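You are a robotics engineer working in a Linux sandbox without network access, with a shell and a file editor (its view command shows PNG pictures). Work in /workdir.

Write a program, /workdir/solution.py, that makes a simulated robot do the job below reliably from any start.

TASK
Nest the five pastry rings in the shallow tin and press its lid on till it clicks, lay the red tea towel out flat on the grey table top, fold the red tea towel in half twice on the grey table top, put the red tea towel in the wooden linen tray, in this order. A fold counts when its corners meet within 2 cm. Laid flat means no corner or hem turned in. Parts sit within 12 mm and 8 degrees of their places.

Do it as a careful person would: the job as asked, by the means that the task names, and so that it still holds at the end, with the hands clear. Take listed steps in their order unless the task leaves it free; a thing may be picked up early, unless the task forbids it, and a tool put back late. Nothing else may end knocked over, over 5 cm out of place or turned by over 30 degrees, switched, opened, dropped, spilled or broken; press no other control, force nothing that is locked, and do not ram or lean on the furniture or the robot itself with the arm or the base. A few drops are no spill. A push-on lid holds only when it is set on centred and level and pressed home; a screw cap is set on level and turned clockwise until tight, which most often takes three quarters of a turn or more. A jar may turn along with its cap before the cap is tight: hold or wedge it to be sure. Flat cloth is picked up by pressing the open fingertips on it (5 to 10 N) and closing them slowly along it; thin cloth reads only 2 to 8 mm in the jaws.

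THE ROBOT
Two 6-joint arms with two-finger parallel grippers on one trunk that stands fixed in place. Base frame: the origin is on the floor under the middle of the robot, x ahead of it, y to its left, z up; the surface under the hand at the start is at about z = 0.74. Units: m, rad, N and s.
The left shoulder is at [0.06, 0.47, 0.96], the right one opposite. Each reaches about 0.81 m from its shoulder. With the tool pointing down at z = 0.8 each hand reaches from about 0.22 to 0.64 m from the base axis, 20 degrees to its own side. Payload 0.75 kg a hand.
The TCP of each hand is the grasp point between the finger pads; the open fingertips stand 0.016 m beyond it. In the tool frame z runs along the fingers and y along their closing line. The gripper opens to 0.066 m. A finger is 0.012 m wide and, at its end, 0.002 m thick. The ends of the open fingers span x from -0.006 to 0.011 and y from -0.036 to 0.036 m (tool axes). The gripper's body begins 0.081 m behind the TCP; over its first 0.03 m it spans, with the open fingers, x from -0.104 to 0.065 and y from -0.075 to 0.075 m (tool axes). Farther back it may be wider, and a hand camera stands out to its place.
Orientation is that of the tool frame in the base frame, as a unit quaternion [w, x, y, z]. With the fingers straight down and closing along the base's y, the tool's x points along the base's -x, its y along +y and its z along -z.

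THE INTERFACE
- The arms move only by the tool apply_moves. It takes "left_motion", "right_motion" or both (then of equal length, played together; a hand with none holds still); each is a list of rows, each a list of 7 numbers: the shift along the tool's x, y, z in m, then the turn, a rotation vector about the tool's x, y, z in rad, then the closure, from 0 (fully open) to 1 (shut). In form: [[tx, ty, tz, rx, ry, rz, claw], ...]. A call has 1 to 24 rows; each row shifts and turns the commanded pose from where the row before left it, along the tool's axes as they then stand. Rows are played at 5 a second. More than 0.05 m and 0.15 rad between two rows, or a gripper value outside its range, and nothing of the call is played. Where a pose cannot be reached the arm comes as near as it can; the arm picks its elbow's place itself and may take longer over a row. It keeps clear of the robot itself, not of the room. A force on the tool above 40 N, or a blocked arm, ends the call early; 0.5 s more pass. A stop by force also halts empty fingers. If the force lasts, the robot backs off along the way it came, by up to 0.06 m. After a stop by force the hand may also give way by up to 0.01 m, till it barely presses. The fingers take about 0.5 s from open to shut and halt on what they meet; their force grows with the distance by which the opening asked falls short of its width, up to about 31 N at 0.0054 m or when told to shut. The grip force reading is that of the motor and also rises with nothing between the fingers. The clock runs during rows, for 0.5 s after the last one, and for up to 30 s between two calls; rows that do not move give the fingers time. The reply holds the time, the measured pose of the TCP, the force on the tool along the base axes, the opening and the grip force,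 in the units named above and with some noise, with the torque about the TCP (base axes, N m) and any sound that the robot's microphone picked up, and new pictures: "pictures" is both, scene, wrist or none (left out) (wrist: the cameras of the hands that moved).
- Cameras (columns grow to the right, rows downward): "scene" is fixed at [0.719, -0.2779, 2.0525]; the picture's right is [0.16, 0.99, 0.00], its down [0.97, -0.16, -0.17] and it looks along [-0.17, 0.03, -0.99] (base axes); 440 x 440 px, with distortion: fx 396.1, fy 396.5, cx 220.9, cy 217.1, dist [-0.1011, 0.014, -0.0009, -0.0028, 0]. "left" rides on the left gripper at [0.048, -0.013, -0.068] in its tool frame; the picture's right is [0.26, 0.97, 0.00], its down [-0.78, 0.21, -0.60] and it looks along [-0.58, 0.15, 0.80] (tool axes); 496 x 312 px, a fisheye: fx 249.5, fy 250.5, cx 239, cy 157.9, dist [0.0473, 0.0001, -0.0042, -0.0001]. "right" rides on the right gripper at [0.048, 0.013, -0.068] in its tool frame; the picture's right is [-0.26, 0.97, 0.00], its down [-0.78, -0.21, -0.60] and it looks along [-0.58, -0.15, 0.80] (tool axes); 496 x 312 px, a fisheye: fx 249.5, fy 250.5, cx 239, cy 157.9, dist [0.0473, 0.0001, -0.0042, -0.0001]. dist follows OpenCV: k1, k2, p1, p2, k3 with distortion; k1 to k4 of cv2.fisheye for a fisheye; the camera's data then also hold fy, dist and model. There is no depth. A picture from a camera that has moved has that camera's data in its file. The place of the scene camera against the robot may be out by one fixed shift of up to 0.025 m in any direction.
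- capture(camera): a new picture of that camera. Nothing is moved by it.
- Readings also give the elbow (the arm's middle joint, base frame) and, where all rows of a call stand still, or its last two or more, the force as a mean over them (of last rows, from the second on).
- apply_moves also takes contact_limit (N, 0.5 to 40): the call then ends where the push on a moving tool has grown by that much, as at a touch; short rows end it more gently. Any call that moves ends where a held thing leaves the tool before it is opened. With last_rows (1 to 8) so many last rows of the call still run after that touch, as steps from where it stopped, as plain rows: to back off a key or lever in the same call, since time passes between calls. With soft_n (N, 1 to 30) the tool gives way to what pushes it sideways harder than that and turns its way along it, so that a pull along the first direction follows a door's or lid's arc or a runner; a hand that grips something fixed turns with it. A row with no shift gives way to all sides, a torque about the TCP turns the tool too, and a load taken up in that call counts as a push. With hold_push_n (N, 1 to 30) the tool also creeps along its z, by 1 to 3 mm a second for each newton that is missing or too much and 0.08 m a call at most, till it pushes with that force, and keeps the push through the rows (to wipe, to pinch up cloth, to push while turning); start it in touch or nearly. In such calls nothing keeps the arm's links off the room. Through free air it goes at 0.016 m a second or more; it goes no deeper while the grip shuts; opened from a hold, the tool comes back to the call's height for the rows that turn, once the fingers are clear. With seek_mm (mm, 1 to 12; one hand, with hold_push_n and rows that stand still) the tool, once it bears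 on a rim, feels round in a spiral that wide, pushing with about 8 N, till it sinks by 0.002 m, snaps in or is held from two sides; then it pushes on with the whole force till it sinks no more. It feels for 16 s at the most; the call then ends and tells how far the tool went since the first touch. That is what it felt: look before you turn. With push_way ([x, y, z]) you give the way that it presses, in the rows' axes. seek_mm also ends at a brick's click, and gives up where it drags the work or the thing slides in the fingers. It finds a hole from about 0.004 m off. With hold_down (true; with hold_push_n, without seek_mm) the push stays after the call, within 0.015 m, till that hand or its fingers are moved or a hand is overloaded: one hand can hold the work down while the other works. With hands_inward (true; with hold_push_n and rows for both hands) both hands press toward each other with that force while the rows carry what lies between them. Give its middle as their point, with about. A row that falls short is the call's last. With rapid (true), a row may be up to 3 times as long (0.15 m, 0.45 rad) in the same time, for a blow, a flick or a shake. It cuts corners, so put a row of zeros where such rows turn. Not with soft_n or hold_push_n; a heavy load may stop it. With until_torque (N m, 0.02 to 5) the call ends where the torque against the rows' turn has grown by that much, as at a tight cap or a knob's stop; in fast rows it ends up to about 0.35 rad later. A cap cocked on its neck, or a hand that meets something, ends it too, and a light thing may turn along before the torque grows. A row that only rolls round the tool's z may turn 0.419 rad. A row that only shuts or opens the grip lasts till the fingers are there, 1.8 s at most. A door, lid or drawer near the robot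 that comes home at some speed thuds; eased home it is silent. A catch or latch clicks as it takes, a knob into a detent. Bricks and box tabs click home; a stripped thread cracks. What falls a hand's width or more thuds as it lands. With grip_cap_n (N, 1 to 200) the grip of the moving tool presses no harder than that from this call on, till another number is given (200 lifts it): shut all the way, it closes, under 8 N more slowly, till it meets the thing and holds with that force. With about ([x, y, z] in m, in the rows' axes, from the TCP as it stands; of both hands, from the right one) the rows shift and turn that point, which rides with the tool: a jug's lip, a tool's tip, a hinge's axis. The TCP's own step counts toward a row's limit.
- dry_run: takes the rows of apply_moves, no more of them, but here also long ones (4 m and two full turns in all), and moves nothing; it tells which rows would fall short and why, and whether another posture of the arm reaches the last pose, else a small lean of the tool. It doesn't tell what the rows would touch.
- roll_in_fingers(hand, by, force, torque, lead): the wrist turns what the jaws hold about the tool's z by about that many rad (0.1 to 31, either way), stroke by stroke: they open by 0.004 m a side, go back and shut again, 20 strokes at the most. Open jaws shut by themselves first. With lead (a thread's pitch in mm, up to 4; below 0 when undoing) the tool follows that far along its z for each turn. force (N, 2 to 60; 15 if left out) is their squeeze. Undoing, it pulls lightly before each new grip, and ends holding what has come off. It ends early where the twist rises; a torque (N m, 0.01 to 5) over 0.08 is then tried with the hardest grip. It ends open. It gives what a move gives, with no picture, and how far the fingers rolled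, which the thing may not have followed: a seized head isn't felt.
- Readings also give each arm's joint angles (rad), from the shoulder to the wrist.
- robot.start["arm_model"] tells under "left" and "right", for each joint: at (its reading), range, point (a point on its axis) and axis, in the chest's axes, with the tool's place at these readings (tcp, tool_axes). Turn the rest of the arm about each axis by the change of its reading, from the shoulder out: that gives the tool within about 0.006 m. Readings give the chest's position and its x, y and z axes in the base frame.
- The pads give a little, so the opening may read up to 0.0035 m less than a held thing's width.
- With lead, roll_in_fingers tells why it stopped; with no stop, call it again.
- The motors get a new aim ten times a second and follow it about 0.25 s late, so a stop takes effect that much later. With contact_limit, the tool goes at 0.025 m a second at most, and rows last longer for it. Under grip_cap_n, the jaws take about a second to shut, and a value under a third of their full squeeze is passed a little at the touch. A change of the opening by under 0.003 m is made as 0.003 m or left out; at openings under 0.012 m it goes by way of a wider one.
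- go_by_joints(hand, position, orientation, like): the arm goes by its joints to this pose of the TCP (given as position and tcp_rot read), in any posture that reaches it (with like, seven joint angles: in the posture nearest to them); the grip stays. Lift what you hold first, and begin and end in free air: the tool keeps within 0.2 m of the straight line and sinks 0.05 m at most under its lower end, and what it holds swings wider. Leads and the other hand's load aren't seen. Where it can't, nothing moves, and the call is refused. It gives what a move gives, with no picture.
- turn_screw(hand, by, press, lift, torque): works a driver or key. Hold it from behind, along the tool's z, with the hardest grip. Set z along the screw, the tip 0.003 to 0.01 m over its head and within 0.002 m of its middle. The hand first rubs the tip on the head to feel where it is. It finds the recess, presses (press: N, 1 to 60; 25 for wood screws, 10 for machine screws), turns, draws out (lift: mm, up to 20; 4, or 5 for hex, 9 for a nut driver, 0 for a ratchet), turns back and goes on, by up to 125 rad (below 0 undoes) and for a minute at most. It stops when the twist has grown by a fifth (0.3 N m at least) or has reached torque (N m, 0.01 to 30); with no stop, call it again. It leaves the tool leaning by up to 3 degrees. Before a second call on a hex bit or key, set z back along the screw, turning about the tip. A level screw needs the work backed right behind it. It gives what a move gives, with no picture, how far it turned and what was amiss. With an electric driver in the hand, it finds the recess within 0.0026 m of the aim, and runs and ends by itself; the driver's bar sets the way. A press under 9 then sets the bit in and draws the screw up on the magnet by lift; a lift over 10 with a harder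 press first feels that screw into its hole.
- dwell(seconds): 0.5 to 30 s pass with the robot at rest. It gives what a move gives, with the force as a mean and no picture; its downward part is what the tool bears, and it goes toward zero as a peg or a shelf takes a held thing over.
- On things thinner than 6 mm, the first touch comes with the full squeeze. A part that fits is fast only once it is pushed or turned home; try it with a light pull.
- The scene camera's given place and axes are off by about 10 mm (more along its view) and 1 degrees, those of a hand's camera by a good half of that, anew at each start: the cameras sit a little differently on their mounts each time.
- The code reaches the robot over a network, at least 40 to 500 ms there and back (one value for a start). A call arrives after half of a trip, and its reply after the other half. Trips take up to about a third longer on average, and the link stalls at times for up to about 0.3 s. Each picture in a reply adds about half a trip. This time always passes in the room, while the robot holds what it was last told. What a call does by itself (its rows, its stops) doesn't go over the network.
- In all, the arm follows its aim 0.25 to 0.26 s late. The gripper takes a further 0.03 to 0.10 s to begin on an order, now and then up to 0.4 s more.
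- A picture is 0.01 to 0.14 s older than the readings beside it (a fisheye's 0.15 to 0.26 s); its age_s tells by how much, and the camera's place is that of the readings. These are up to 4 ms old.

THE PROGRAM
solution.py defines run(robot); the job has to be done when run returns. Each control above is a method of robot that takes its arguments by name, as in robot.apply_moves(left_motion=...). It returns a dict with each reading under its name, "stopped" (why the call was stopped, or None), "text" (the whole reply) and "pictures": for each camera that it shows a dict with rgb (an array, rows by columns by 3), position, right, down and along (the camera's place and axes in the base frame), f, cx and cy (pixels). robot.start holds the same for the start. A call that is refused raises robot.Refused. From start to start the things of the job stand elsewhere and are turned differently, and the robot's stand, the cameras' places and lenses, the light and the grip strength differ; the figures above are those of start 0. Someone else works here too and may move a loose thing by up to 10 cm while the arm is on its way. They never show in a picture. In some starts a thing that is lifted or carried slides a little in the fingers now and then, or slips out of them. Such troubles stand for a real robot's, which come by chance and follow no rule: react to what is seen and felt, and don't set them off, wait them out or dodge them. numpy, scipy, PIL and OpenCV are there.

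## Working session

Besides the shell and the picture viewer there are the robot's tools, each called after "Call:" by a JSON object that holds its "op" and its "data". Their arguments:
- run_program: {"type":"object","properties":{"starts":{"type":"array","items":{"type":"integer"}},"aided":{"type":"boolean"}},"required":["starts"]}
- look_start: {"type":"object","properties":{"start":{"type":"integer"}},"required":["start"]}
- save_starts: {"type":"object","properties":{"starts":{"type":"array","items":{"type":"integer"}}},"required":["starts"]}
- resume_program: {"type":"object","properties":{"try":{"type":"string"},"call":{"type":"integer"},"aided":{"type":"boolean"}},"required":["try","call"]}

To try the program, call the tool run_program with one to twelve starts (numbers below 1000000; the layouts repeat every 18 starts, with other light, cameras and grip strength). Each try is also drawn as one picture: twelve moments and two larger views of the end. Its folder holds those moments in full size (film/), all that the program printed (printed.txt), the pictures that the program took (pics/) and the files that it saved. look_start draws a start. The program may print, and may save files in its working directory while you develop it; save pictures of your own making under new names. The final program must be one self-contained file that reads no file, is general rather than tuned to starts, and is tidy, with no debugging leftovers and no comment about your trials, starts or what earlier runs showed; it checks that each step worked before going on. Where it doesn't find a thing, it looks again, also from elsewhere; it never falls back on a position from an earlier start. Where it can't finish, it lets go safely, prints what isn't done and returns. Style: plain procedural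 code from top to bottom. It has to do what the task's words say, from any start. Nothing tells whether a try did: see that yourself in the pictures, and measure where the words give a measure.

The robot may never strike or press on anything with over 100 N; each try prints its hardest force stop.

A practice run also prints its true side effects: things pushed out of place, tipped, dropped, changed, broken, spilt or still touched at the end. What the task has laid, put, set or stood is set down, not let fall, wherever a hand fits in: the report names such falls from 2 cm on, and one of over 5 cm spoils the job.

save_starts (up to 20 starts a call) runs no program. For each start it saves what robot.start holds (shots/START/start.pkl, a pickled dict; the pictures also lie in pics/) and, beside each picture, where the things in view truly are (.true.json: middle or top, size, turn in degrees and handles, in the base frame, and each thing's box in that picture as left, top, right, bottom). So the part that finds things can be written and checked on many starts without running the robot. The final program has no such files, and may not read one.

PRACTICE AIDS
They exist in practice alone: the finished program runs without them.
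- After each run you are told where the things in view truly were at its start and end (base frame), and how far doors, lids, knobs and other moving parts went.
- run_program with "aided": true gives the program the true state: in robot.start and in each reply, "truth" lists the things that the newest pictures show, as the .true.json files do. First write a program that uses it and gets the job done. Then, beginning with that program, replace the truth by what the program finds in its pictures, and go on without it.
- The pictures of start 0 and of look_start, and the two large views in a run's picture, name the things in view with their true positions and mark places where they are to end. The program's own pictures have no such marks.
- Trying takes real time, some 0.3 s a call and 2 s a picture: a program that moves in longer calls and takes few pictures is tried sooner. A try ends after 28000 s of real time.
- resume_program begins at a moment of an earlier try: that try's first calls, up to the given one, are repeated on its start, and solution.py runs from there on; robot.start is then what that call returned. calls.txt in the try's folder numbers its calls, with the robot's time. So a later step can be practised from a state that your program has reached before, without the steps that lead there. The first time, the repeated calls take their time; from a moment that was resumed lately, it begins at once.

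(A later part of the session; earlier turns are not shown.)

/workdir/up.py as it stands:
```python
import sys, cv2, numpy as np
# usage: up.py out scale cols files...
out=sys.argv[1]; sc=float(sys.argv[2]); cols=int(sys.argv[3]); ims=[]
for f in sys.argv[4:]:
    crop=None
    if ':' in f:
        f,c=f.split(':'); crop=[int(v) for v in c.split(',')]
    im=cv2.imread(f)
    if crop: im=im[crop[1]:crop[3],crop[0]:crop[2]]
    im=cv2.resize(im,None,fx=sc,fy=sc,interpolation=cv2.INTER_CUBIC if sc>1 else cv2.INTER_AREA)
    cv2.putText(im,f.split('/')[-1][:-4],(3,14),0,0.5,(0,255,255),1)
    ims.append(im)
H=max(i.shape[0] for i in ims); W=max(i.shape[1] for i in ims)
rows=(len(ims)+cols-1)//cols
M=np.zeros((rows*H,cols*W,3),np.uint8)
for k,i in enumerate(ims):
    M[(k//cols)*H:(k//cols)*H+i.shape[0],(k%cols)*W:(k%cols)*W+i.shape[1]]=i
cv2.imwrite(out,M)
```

View /workdir/runs/138_start101/film.png

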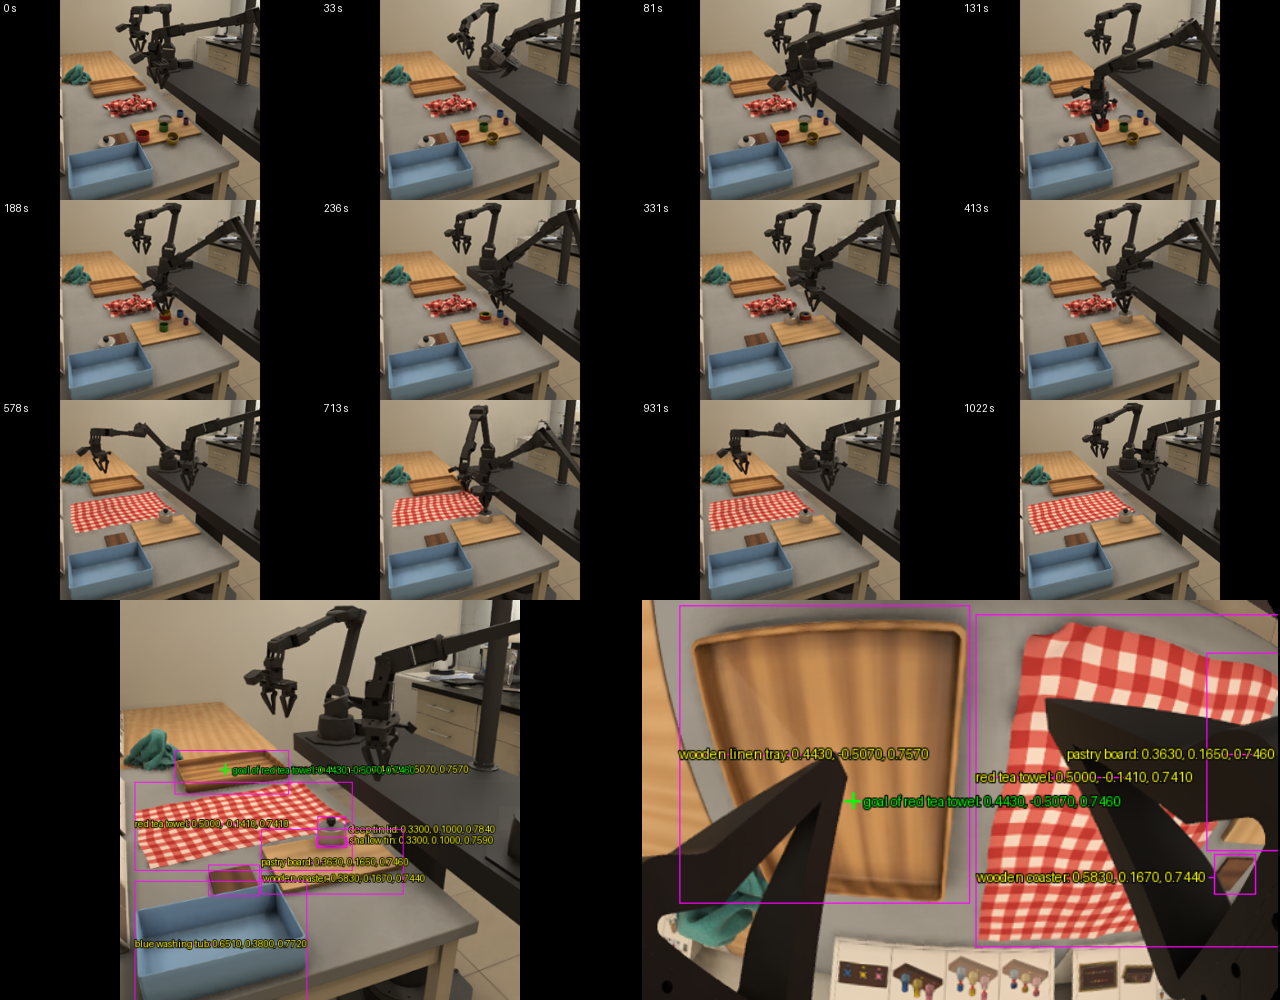

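View /workdir/runs/138_start108/film.png

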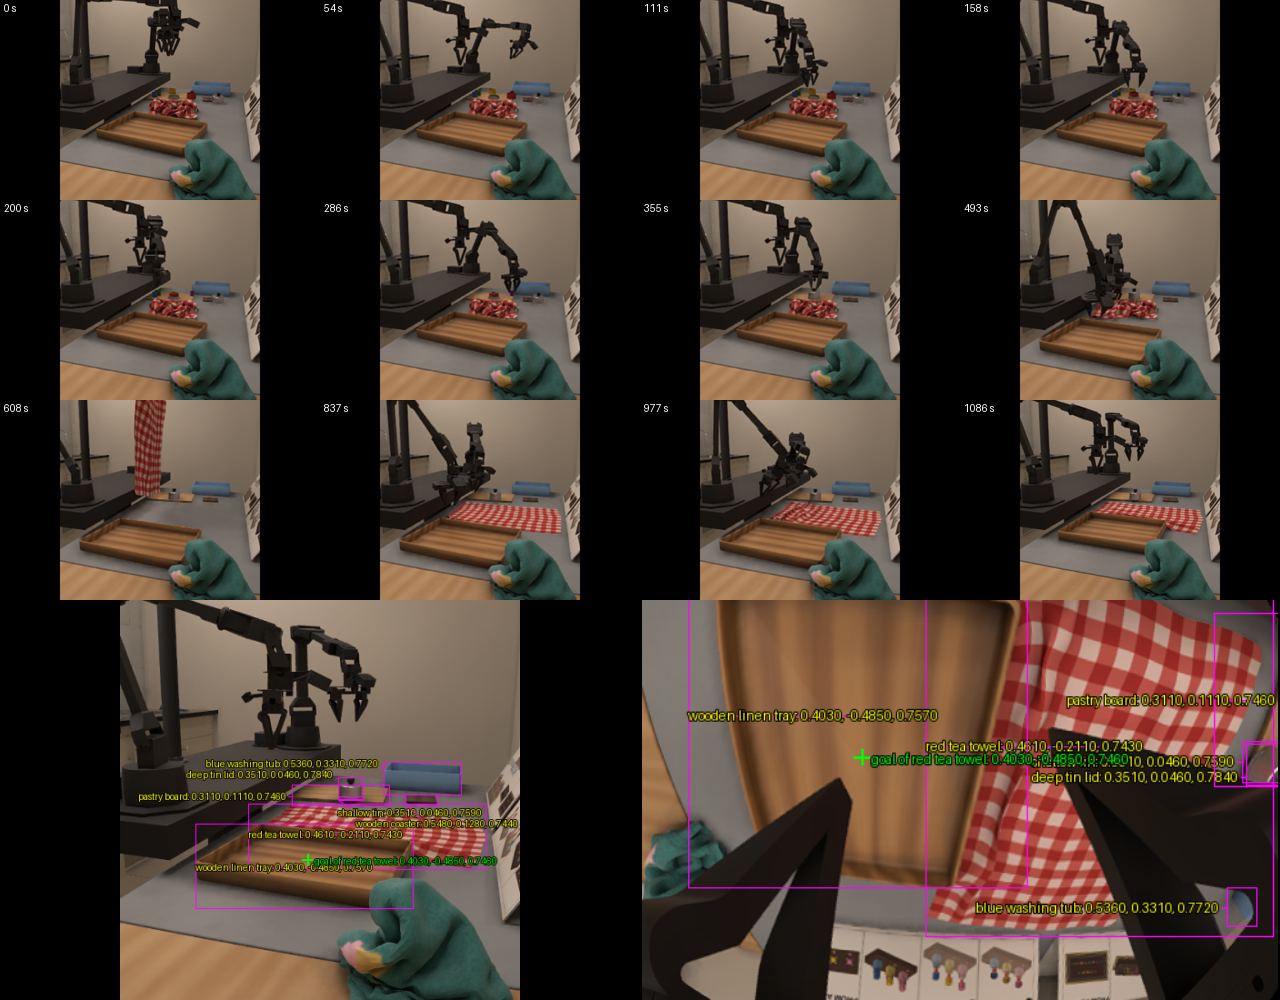

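```bash
cd /workdir; for s in 101 108; do ls runs/138_start$s/pics | grep png | awk -F_ '$1>200' | tr '\n' ' '; echo; done; P=runs/138_start97/pics; python3 up.py v/a.png 0.65 5 $P/149_left.png $P/151_left.png $P/152_left.png $P/164_left.png $P/165_left.png $P/166_left.png $P/168_left.png $P/177_left.png $P/179_left.png $P/180_left.png $P/181_left.png $P/182_left.png $P/183_left.png $P/184_left.png $P/185_left.png $P/188_left.png $P/189_left.png $P/191_left.png $P/192_left.png $P/193_left.png $P/195_left.png $P/196_left.png $P/197_left.png $P/198_left.png $P/206_left.png; cat src/70_cloth.py
```

```text
201_left.png 203_right.png 204_right.png 205_right.png 210_right.png 211_right.png 212_right.png 213_right.png 214_right.png 215_right.png 217_right.png 218_right.png 227_left.png 235_left.png 235_right.png 270_right.png 271_right.png 272_right.png 274_right.png 275_left.png 275_right.png 308_right.png 309_right.png 310_right.png 311_right.png 312_left.png 312_right.png 349_right.png 350_right.png 351_right.png 352_right.png 354_left.png 354_right.png 361_left.png 361_right.png 397_right.png 398_right.png 399_right.png 400_right.png 401_left.png 401_right.png 434_right.png 435_right.png 436_right.png 438_right.png 439_left.png 439_right.png 471_right.png 472_right.png 473_right.png 474_right.png 
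204_left.png 214_left.png 214_right.png 234_left.png 234_right.png 266_right.png 268_right.png 269_right.png 270_right.png 271_left.png 271_right.png 279_left.png 279_right.png 310_right.png 311_right.png 313_right.png 314_right.png 315_left.png 315_right.png 322_left.png 322_right.png 358_right.png 359_right.png 360_right.png 361_right.png 362_left.png 362_right.png 370_left.png 370_right.png 377_left.png 377_right.png 410_right.png 411_right.png 412_right.png 413_right.png 414_left.png 414_right.png 423_left.png 423_right.png 461_right.png 462_right.png 463_right.png 464_right.png 465_left.png 465_right.png 475_left.png 475_right.png 507_right.png 508_right.png 509_right.png 510_right.png 512_right.png 513_right.png 514_right.png 518_right.png 519_right.png 520_right.png 


# ---------------------------------------------------------------- seeing the towel

TOWEL = np.array([0.51, 0.35])
CHECK = 0.039               # one red and one white stripe of its print
CLOTH_TOP = TABLE + 0.003


def cloth_pixels(view, points, step):
    """For points of a level plane: whether this picture shows them, and whether it shows the towel there."""
    uv = project(view, points)
    t, light = sample(view['tint'], uv), np.exp(sample(view['shade'], uv)[..., 1]) - 25
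    redness = cv2.GaussianBlur(t[..., 0] + 0.6 * t[..., 1], (0, 0), 0.0008 / step)
    seen = sample(view['free'], uv) > 0.99
    red = cv2.morphologyEx(((redness > 0.33) & seen & (t[..., 1] > -0.45)).astype(np.uint8), cv2.MORPH_OPEN, disc(1))
    near = seen & (cv2.dilate(red, disc(int(0.022 / step))) > 0)
    grey = near & (np.abs(redness) < 0.04)
    table = np.percentile(light[grey], 60) if grey.any() else 0
    pale = near & (redness > 0.05) & (t[..., 1] > -0.17) & (light > 1.06 * table)
    cloth = cv2.morphologyEx(((red > 0) | pale).astype(np.uint8), cv2.MORPH_CLOSE, disc(int(0.004 / step)))
    cloth = cv2.morphologyEx(ndimage.binary_fill_holes(cloth).astype(np.uint8), cv2.MORPH_OPEN, disc(int(0.002 / step)))
    dark = cv2.dilate(((light < 0.45 * table) & (cloth == 0)).astype(np.uint8), disc(2))
    return seen & (dark == 0), cloth


def chart(views, low, high, z=CLOTH_TOP, step=0.001):
    """A map of a level plane: 1 on the towel, 0 off it and 0.5 where no picture tells."""
    points = plane(low, high, z, step)
    total, weights = 0.5e-9, 1e-9
    for view in views:
        seen, cloth = cloth_pixels(view, points, step)
        ray = view['place'] - points
        weight = seen * (ray[..., 2] / norm(ray) ** 3) ** 2
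        total, weights = total + weight * cloth, weights + weight
    return dict(points=points, step=step, cloth=(total / weights).astype(np.float32))


def on_chart(plan, points):
    return sample(plan['cloth'], ((points[..., :2] - plan['points'][0, 0, :2]) / plan['step'])[..., ::-1], 0.5)


def find_corner(plan, guess, inward, radius=0.04):
    """The towel's corner near this place that opens about this way: its tip, its middle heading and a score."""
    plan = dict(plan, cloth=cv2.GaussianBlur(plan['cloth'], (0, 0), 0.0015 / plan['step']))
    along = np.arange(0.004, 0.05, 0.003)[:, None]

    def score(tip, first, last):
        total = 0
        for way, side in ((first, 90), (last, -90)):
            hem = tip[..., None, :] + along * level(way)
            for offset in (0.003, 0.012, -0.003, -0.012):
                total = total + np.sign(offset) * on_chart(plan, hem + offset * level(way + side)).mean(-1) / 4
        return total

    tips = plane(guess - radius, guess + radius, plan['points'][0, 0, 2], 0.003).reshape(-1, 3)
    ways = inward + np.arange(-48, 49, 8)
    scores = np.array([score(tips, way - 45, way + 45) for way in ways])
    i, j = np.unravel_index(scores.argmax(), scores.shape)
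    start = np.r_[1000 * tips[j, :2], ways[i] - 45, ways[i] + 45]
    fit = minimize(lambda x: 2e-4 * (x[3] - x[2] - 90) ** 2 - score(at_height(x / 1000, 0), x[2], x[3]), start,
                   method='Nelder-Mead', options=dict(initial_simplex=np.r_[[start], start + 3 * np.eye(4)], xatol=0.1))
    keep_chart(plan, [(at_height(fit.x / 1000, tips[0, 2]), fit.x[2:].mean(), -fit.fun)])  # dev
    return at_height(fit.x / 1000, tips[0, 2]), fit.x[2:].mean(), -fit.fun


def match_print(view, guess, inward, choices, radius):
    """The corner whose checks fit the picture best: its misfit, its tip and its first stripes.
    choices: for both hems, anticlockwise, whether the first stripe along the other one is red (0) or white (0.5)."""
    step, size = 0.001, 0.06
    points = plane(guess - radius - size, guess + radius + size + step / 2, guess[2], step)
    pixels = project(view, points)
    seen = (sample(view['free'], pixels) > 0.99).astype(np.float32)
    red = np.clip(sample(view['tint'][..., 0] + 0.6 * view['tint'][..., 1], pixels) / 0.5, 0, 1.4)
    patch = plane((-size, -size), (size + step / 2,) * 2, 0, step)
    best = (np.inf,)
    for way in inward + np.arange(-12, 13, 3):
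        u, v = (patch @ level(way + side) for side in (-45, 45))
        window = ((np.minimum(u, v) > -0.015) & (np.maximum(u, 0) + np.maximum(v, 0) < size) & (norm(patch) < size))
        for stripes in choices:
            a, b = ((w / CHECK + first) % 1 < 0.5 for w, first in zip((u, v), stripes))
            model = (0.2 + 0.8 * (a | b) + 0.4 * (a & b)) * (np.minimum(u, v) > 0)
            model = cv2.GaussianBlur(model.astype(np.float32), (0, 0), 1)
            misfit = sum(cv2.matchTemplate(seen * image, window.astype(np.float32) * kernel, cv2.TM_CCORR)
                         for image, kernel in ((red ** 2 - 0.15, 1), (red, -2 * model), (1, model ** 2)))
            misfit = 0.15 + misfit / window.sum()
            i, j = np.unravel_index(misfit.argmin(), misfit.shape)
            if misfit[i, j] < best[0]:
                best = (misfit[i, j], points[i + len(patch) // 2, j + len(patch) // 2], stripes)
    return best


def towel_outline(plan):
    """The points of the largest patch of towel on a map."""
    labels, count = ndimage.label(plan['cloth'] > 0.6)
    sizes = np.bincount(labels.ravel())[1:]
    if not count or sizes.max() * plan['step'] ** 2 < 0.01:
        raise Trouble('the towel was not found')
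    return plan['points'][labels == 1 + sizes.argmax()]


def outermost(points, way):
    return points[np.argmax(points @ level(way))]


def blunt(outline, inward, step):
    """Whether the corner that opens this way is cut off, as it is with its tip tucked under."""
    depths = [outline @ level(inward + turn) for turn in (-20, -10, 0, 10, 20)]
    return max(np.sum(depth < depth.min() + 0.012) for depth in depths) * step ** 2 > 0.00058


def find_back(views):
    """How far ahead the table top is clear: up to the first shadow and edge that run across it."""
    points = plane((0.66, -0.32), (0.86, 0.04), TABLE, 0.002)
    shade = mosaic(views, points, lambda view: view['shade'][..., 2])
    edges = np.median(np.abs(shade[4:] - shade[:-4]) * (shade[4:] * shade[:-4] > 0), axis=1)
    return points[2 + np.argmax(np.r_[edges[:-1] > 0.045, True]), 0, 0] + 0.018


# ---------------------------------------------------------------- handling cloth

PAD = np.array([PAD_X, 0.0, TIP])       # the middle between the fingertips, in the tool's axes
REST = {'left': (np.array([0.30, 0.24, 0.97]), hand_axes(-40)), 'right': (np.array([0.30, -0.40, 0.97]), hand_axes(20))}


def tips(h):
    p, R = tool(h)
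    return p + R @ PAD


def posed(point, R):
    """The tool pose with the fingertips at this point."""
    return point - R @ PAD, R


def leaning(h, point, yaws, toward, lean, tilt=0, worth=30):
    """The tool pose with the fingertips at this point and swung toward a heading, in the first of the yaws that suits.
    Across that, the hand has as nearly this tilt as the arm allows. worth weighs the swing against yaw and tilt."""
    swings = {lost: rot(np.radians((1 - lost) * lean) * np.cross(level(toward), UP)) for lost in (0, 0.2, 0.4, 0.6)}
    return handiest(h, [(abs(more) / 20 + abs(yaw - yaws[0]) / 8 + worth * lost, posed(point, R @ hand_axes(yaw, tilt + more)), [])
                        for more in range(-40, 50, 5) for yaw in yaws for lost, R in swings.items()])


def reaching(h, point, yaw, room=0.1):
    """The tool pose with the fingertips at this point and this heading, leaning no more than the joints' room needs."""
    outward, best = level(heading(point - shoulder(h))), (-np.inf, None)
    near = norm((point - shoulder(h))[:2]) < 0.6 and point[0] < 0.3
    for tilt in np.radians(np.arange(0, 112, 2)):
        z = np.sin(tilt) * (level(180) if near and point[2] < 0.9 else outward) - np.cos(tilt) * UP
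        y = unit(np.cross(level(yaw), z))
        R = np.array([np.cross(y, z), y, z]).T
        best = max(best, (slack(h, point - R @ PAD, R), (point - R @ PAD, R)), key=lambda choice: choice[0])
        if best[0] > room:
            break
    return best[1]


def rest_hand(h):
    fly(h, REST[h], 0.9, claw=0)


def overhead_pose(h, point, distance, yaw):
    """A pose from which the hand's camera sees a point as nearly from straight above as the arm allows."""
    choices = []
    for turn in (0, -20, 20, -40, 40):
        for tilt in range(-25, 41, 5):
            R = hand_axes(yaw + turn, tilt)
            choices.append((abs(turn) / 40 + (tilt + 25) / 20, (viewing(h, point, R, distance), R), []))
    return handiest(h, choices)


def look_from(poses):
    reply = fly_both(poses, 0.83, claw=0, rest=3, pictures='wrist')
    return {h: look(h, reply) for h in poses}


def corner_in(view, guess, inward, z=CLOTH_TOP):
    S['charted'] = view  # dev
    return find_corner(chart([view], guess - 0.11, guess + 0.11, z), guess, inward)


def see_corners(guesses):
    """Each hand looks closely at a corner, given as (place, heading inward, heading of the hand)."""
    S['close up'] = look_from({h: overhead_pose(h, place + 0.02 * level(inward), 0.19, yaw)
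                               for h, (place, inward, yaw) in guesses.items()})
    keep(S.get('tag'), S['close up'].values())  # dev
    return {h: corner_in(S['close up'][h], place, inward, place[2]) for h, (place, inward, _) in guesses.items()}


def bear_down(poses, force):
    """Lower the aims below these poses until each tool bears so many newtons more than in free air.
    The soft joints would let the fingertips slide away from the shoulder, so the aims also come in."""
    aims, lowering = {h: p.copy() for h, (p, R) in poses.items()}, list(poses)
    for _ in range(10):
        travel({h: [(aims[h], poses[h][1])] for h in lowering}, speed=0.07)
        for h in list(lowering):
            missing = min(force + 3.5 - S['reading'][h + '_contact_force'][2], 8)
            outward = at_height(aims[h] - shoulder(h), 0)
            step = -missing * (0.0006 * unit(outward) + (0.0002 + 0.003 * outward @ outward) * UP)
            if missing >= 1.5 and h not in S['adrift']:
                aims[h] = aims[h] + step - 0.6 * at_height(tips(h) - poses[h][0] - poses[h][1] @ PAD, 0)
                continue
            lowering.remove(h)
            if missing < -7:
                print('backing off', h, missing)  # dev
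                aims[h] = aims[h] + step / 2
                play({h: [(S['command'][h][0] + step / 2, S['command'][h][1])]})
        if not lowering:
            break
    return aims


def slide(strokes, force=5):
    """Press the shut fingertips on the cloth and draw it along the table, each hand from a start to an end."""
    ways = {h: [reaching(h, start + t * (end - start), 0) for t in (0.0, 0.5, 1.0)] for h, (start, end) in strokes.items()}
    fly_both({h: (way[0][0] + 0.03 * UP, way[0][1]) for h, way in ways.items()}, 0.81, claw=1)
    aims = bear_down({h: way[0] for h, way in ways.items()}, force)
    travel({h: [(p + aims[h] - way[0][0], R) for p, R in way[1:]] for h, way in ways.items()}, speed=0.08)
    travel({h: [(tool(h)[0] + 0.04 * UP, tool(h)[1])] for h in ways})


def work_jaws(hands, widths):
    """Take the fingers through these openings, one a row. The hands stir a little so that no row waits."""
    stirs = [0.001 * (k % 2) * UP for k in range(len(widths))][::-1]
    play({h: [(S['command'][h][0] + stir, S['command'][h][1]) for stir in stirs] for h in hands},
         {h: [claw_for(w) for w in widths] for h in hands})


def squeeze(hands):
    """Fingers that halt early on cloth are opened a little and shut again until they hold it firmly."""
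    for _ in range(3):
        weak = [h for h in hands if S['reading'][h + '_grip_force'] < 14]
        if not weak:
            break
        work_jaws(weak, [max(0.0035, *(gap(h) + 0.0005 for h in weak))] * 2)
        work_jaws(weak, [0.0] * 2)


def has_cloth(h):
    return 0.0008 < gap(h) < 0.02


def pinching_pose(h, point, inward, side):
    """The fingertips round this point, closing along a heading; the hand leans along the ridge if it has to."""
    choices = []
    for tilt in range(-40, 46, 5):
        p, R = posed(point, hand_axes(inward + side, tilt))
        choices.append((abs(tilt) / 20, (p, R), [p - 0.012 * UP, p - [0.02, 0, 0]]))
    return handiest(h, choices)


def fingertips(h, inward):
    """The ends of the outer and the inner finger."""
    across = tool(h)[1][:, 1] * np.sign(tool(h)[1][:, 1] @ inward) * (gap(h) / 2 + 0.001)
    return tips(h) - across, tips(h) + across


def rocked(pose, inward, angle):
    """A pose turned about its fingertips; a positive angle lowers the outer finger."""
    R = rot(angle * np.cross(inward, UP)) @ pose[1]
    return pose[0] + (pose[1] - R) @ PAD, R


def set_fingers(poses, inward, width, force):
    """Press the open fingertips down so that both bear. Returns by how much the inner one stands higher."""
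    def rock(angles):
        play({h: [rocked(S['command'][h], inward[h], angle)] for h, angle in angles.items()})
        return {h: np.array(fingertips(h, inward[h]))[:, 2] for h in poses}

    fly_both({h: (p + 0.045 * UP, R) for h, (p, R) in poses.items()}, 0.81, claw=claw_for(width))
    settle_both({h: (p + 0.025 * UP, R) for h, (p, R) in poses.items()})
    bear_down(poses, force)
    on_outer = rock({h: 0.06 for h in poses})
    heights = rock({h: -0.12 for h in poses})
    steps = {h: heights[h][1] - on_outer[h][0] for h in poses}
    for _ in range(4):
        misses = {h: (steps[h] + 0.0002 + heights[h][0] - heights[h][1]) / (width + 0.002) for h in poses}
        if max(np.abs(list(misses.values()))) < 0.005:
            break
        heights = rock(misses)
    return steps


def scrape(poses, inward, width, rise=0.025):
    """Pinch up all layers at an edge: the inner finger pins them, the outer one pushes their hems along the table.
    Returns whether every hand holds cloth."""
    steps = set_fingers(poses, inward, width, 7)
    pins = {h: fingertips(h, inward[h])[1] for h in poses}
    start, lead = dict(S['command']), {h: 0.003 * inward[h] for h in poses}
    widths = np.linspace(width, 0.012, 11)
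    for first in (1, 6):
        paths = {}
        for h in poses:
            step = np.clip(steps[h], 0.0, 0.005)
            paths[h] = [rocked((start[h][0] + lead[h] + inward[h] * (width - w) / 2, start[h][1]), inward[h],
                               step / (max(w, 0.016) + 0.002) - step / (width + 0.002)) for w in widths[first:first + 5]]
            paths[h].append((paths[h][-1][0] - 0.001 * UP, paths[h][-1][1]))
        if 'force' in str(play(paths, {h: [claw_for(w) for w in widths[first - 1:first + 5]] for h in poses})['stopped']):
            return False
        for h in poses:
            lead[h] = lead[h] + 0.7 * ((pins[h] - fingertips(h, inward[h])[1]) @ inward[h]) * inward[h]
    play({h: [path[-2], path[-1]] for h, path in paths.items()}, {h: [1, 1] for h in poses})
    squeeze(poses)
    S['adrift'].clear()
    if rise:
        travel({h: [posed(tips(h) + rise * UP, R)] for h, (p, R) in poses.items()}, speed=0.08)
    print('scraped', mm(list(steps.values())), [(h, gap(h), S['reading'][h + '_grip_force']) for h in poses])  # dev
    return all(has_cloth(h) for h in poses)


def grip_corners(guesses, facing):
    """Both hands pinch up a near corner across its diagonal. Returns the corners as they lay."""
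    width = 0.054
    for nearest in (0.232, 0.222, 0.215, 0.215, 0.215, 0.215):
        found = see_corners(guesses)
        print('corners', S.get('tag'), seen(found)); pairs(S.get('tag'))  # dev
        corners = {h: at_height(found[h][0], CLOTH_TOP) for h in HANDS}
        ways = {h: np.clip(found[h][1], guesses[h][1] - 20, guesses[h][1] + 20) for h in HANDS}
        guesses = {h: (at_height(corners[h], guesses[h][0][2]), *guesses[h][1:]) for h in HANDS}
        too_near = {h: corners[h] + 0.05 * level(ways[h]) for h in HANDS if corners[h][0] < nearest}
        if min(score for _, _, score in found.values()) < 0.45:
            continue
        if too_near:
            slide({h: (start, start + [0.255 - corners[h][0], 0, 0]) for h, start in too_near.items()})
        elif scrape({h: pinching_pose(h, corners[h] + (width / 2 - 0.004) * level(ways[h]), ways[h], facing[h] + 45 * SIDE[h])
                     for h in HANDS}, {h: level(ways[h]) for h in HANDS}, width):
            S['facing'] = facing
            return corners
        else:
            release()
    raise Trouble('a corner of the towel could not be pinched up')


def turn_on_table(middle, goal, turn, line, radius):
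    """Two fingertips press the folded towel on a line through its middle, and turn it while that slides to a goal."""
    def pose(h, t):
        across = line + t * turn
        place = at_height(middle + [1 - (1 - t) ** 2, t ** 3, 0] * (goal - middle), CLOTH_TOP)
        return reaching(h, place + SIDE[h] * (radius + min(0.002, 0.01 * t)) * level(across), across - 100 + 20 * SIDE[h])

    fly_both({h: (pose(h, 0)[0] + 0.04 * UP, pose(h, 0)[1]) for h in HANDS}, 0.81, claw=1)
    stages = np.linspace(0, 1, int(abs(turn) / 35) + 2)
    for first, last in zip(stages, stages[1:]):
        ways = {h: [pose(h, t) for t in np.linspace(first, last, 5)] for h in HANDS}
        aims = bear_down({h: way[0] for h, way in ways.items()}, 6)
        travel({h: [(p + aims[h] - way[0][0], R) for p, R in way[1:]] for h, way in ways.items()}, speed=0.08)
    travel({h: [(tool(h)[0] + 0.04 * UP, tool(h)[1])] for h in HANDS})


def holding_poses(marks, half, room):
    """Poses of both hands that hold an edge, for marks (x, y, z and the heading across the edge) of its middle."""
    return {h: [reaching(h, np.array(middle) + half * level(ahead + 90 * SIDE[h]), ahead + S['facing'][h], room)
                for *middle, ahead in marks] for h in HANDS}


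def check_hold():
    if not all(has_cloth(h) for h in HANDS):
        raise Slip('the towel slipped out of the fingers')


def carry(marks, half, room=0.1, **options):
    """Take the edge that both hands hold through these marks, the hands ending twice half apart."""
    across = tips('left') - tips('right')
    marks = np.array([[*(tips('left') + tips('right')) / 2, heading(across) - 90], *marks])
    dense = np.concatenate([np.linspace(a, b, int(max(norm(b[:3] - a[:3]) / 0.04, abs(b[3] - a[3]) / 15)) + 2)[1:]
                            for a, b in zip(marks, marks[1:])])
    travel(holding_poses(dense, half, room), **{'speed': 0.2, **options})
    check_hold()


def sweep(marks, half, room):
    """Take the held edge through these marks quickly, one a row."""
    paths = {}
    for h, poses in holding_poses(marks, half, room).items():
        q = [read_joints(h)] + [joints_for(h, *pose) for pose in poses]
        paths[h] = [forward(h, b + friction_lead(h, b, (b - a) / 0.01)) for a, b in zip(q, q[1:])]
    play(paths, rapid=True)


def open_outward(outward, width):
    """Open the jaws by the outer fingers alone while the inner ones stay. Returns the poses that this leads to."""
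    across = {h: tool(h)[1][:, 1] * np.sign(tool(h)[1][:, 1] @ way) for h, way in outward.items()}
    ends = {h: (tool(h)[0] + width / 2 * across[h], tool(h)[1]) for h in outward}
    widths = np.linspace(0, width, 6)[1:]
    play({h: [(S['command'][h][0] + w / 2 * across[h], S['command'][h][1]) for w in widths] for h in outward},
         {h: [claw_for(w) for w in (*widths[1:], width)] for h in outward})
    return ends


def release(hands=HANDS):
    jaws({h: 0.05 for h in hands}, rows=3)
    travel({h: [(tool(h)[0] + 0.08 * UP, tool(h)[1])] for h in hands}, speed=0.12)


def put_cloth_down():
    """Lower whatever cloth the hands still hold to the table, toward the robot, and let it go."""
    for h in filter(has_cloth, HANDS):
        place = tips(h)
        low = np.array([max(0.27, place[0] - place[2] + TABLE), place[1], TABLE + 0.045])
        travel({h: routes({h: tool(h)}, {h: reaching(h, low, S['facing'][h])})[h]}, speed=0.15)
    release()
```

View /workdir/v/a.png

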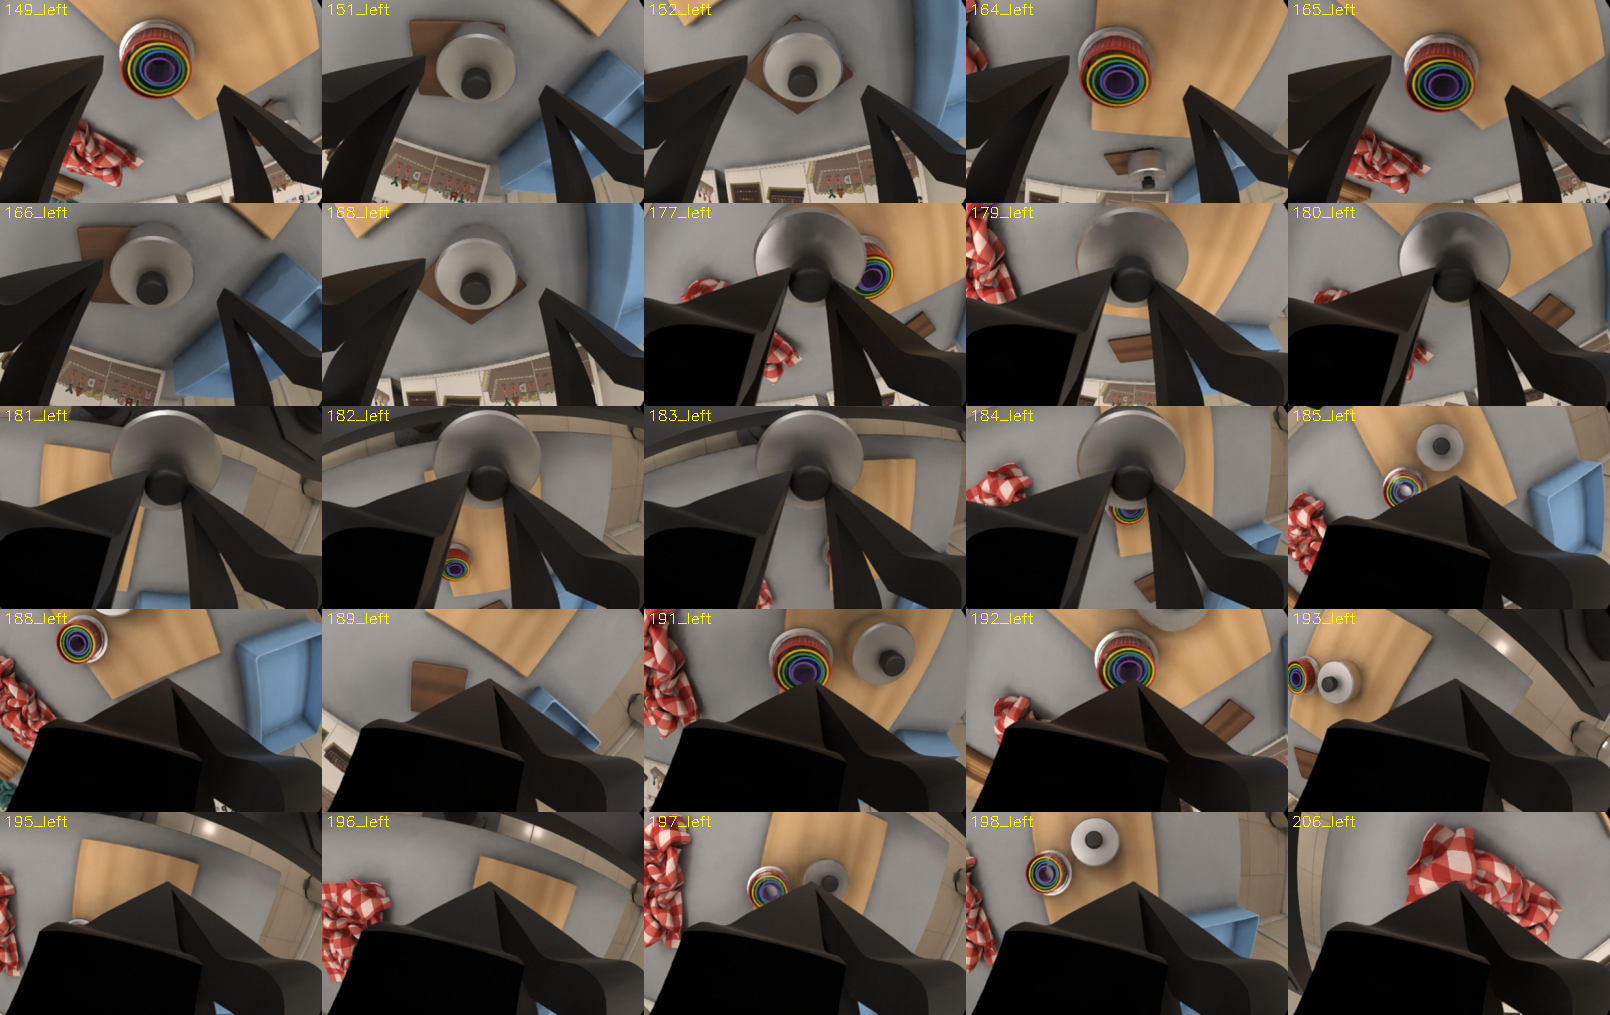

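```bash
cd /workdir; P=runs/138_start101/pics; python3 up.py v/a.png 0.66 6 $P/270_right.png $P/271_right.png $P/272_right.png $P/274_right.png $P/275_left.png $P/275_right.png $P/308_right.png $P/309_right.png $P/310_right.png $P/311_right.png $P/312_left.png $P/312_right.png $P/349_right.png $P/350_right.png $P/351_right.png $P/352_right.png $P/354_left.png $P/354_right.png $P/397_right.png $P/398_right.png $P/399_right.png $P/400_right.png $P/401_left.png $P/401_right.png $P/434_right.png $P/435_right.png $P/436_right.png $P/438_right.png $P/439_left.png $P/439_right.png; cp v/a.png v/b.png; P=runs/138_start108/pics; python3 up.py v/a.png 0.66 6 $P/266_right.png $P/268_right.png $P/269_right.png $P/270_right.png $P/271_left.png $P/271_right.png $P/310_right.png $P/311_right.png $P/313_right.png $P/314_right.png $P/315_left.png $P/315_right.png $P/358_right.png $P/359_right.png $P/360_right.png $P/361_right.png $P/362_left.png $P/362_right.png $P/410_right.png $P/411_right.png $P/412_right.png $P/413_right.png $P/414_left.png $P/414_right.png $P/461_right.png $P/462_right.png $P/463_right.png $P/464_right.png $P/465_left.png $P/465_right.png
```

```text
(no output)
```

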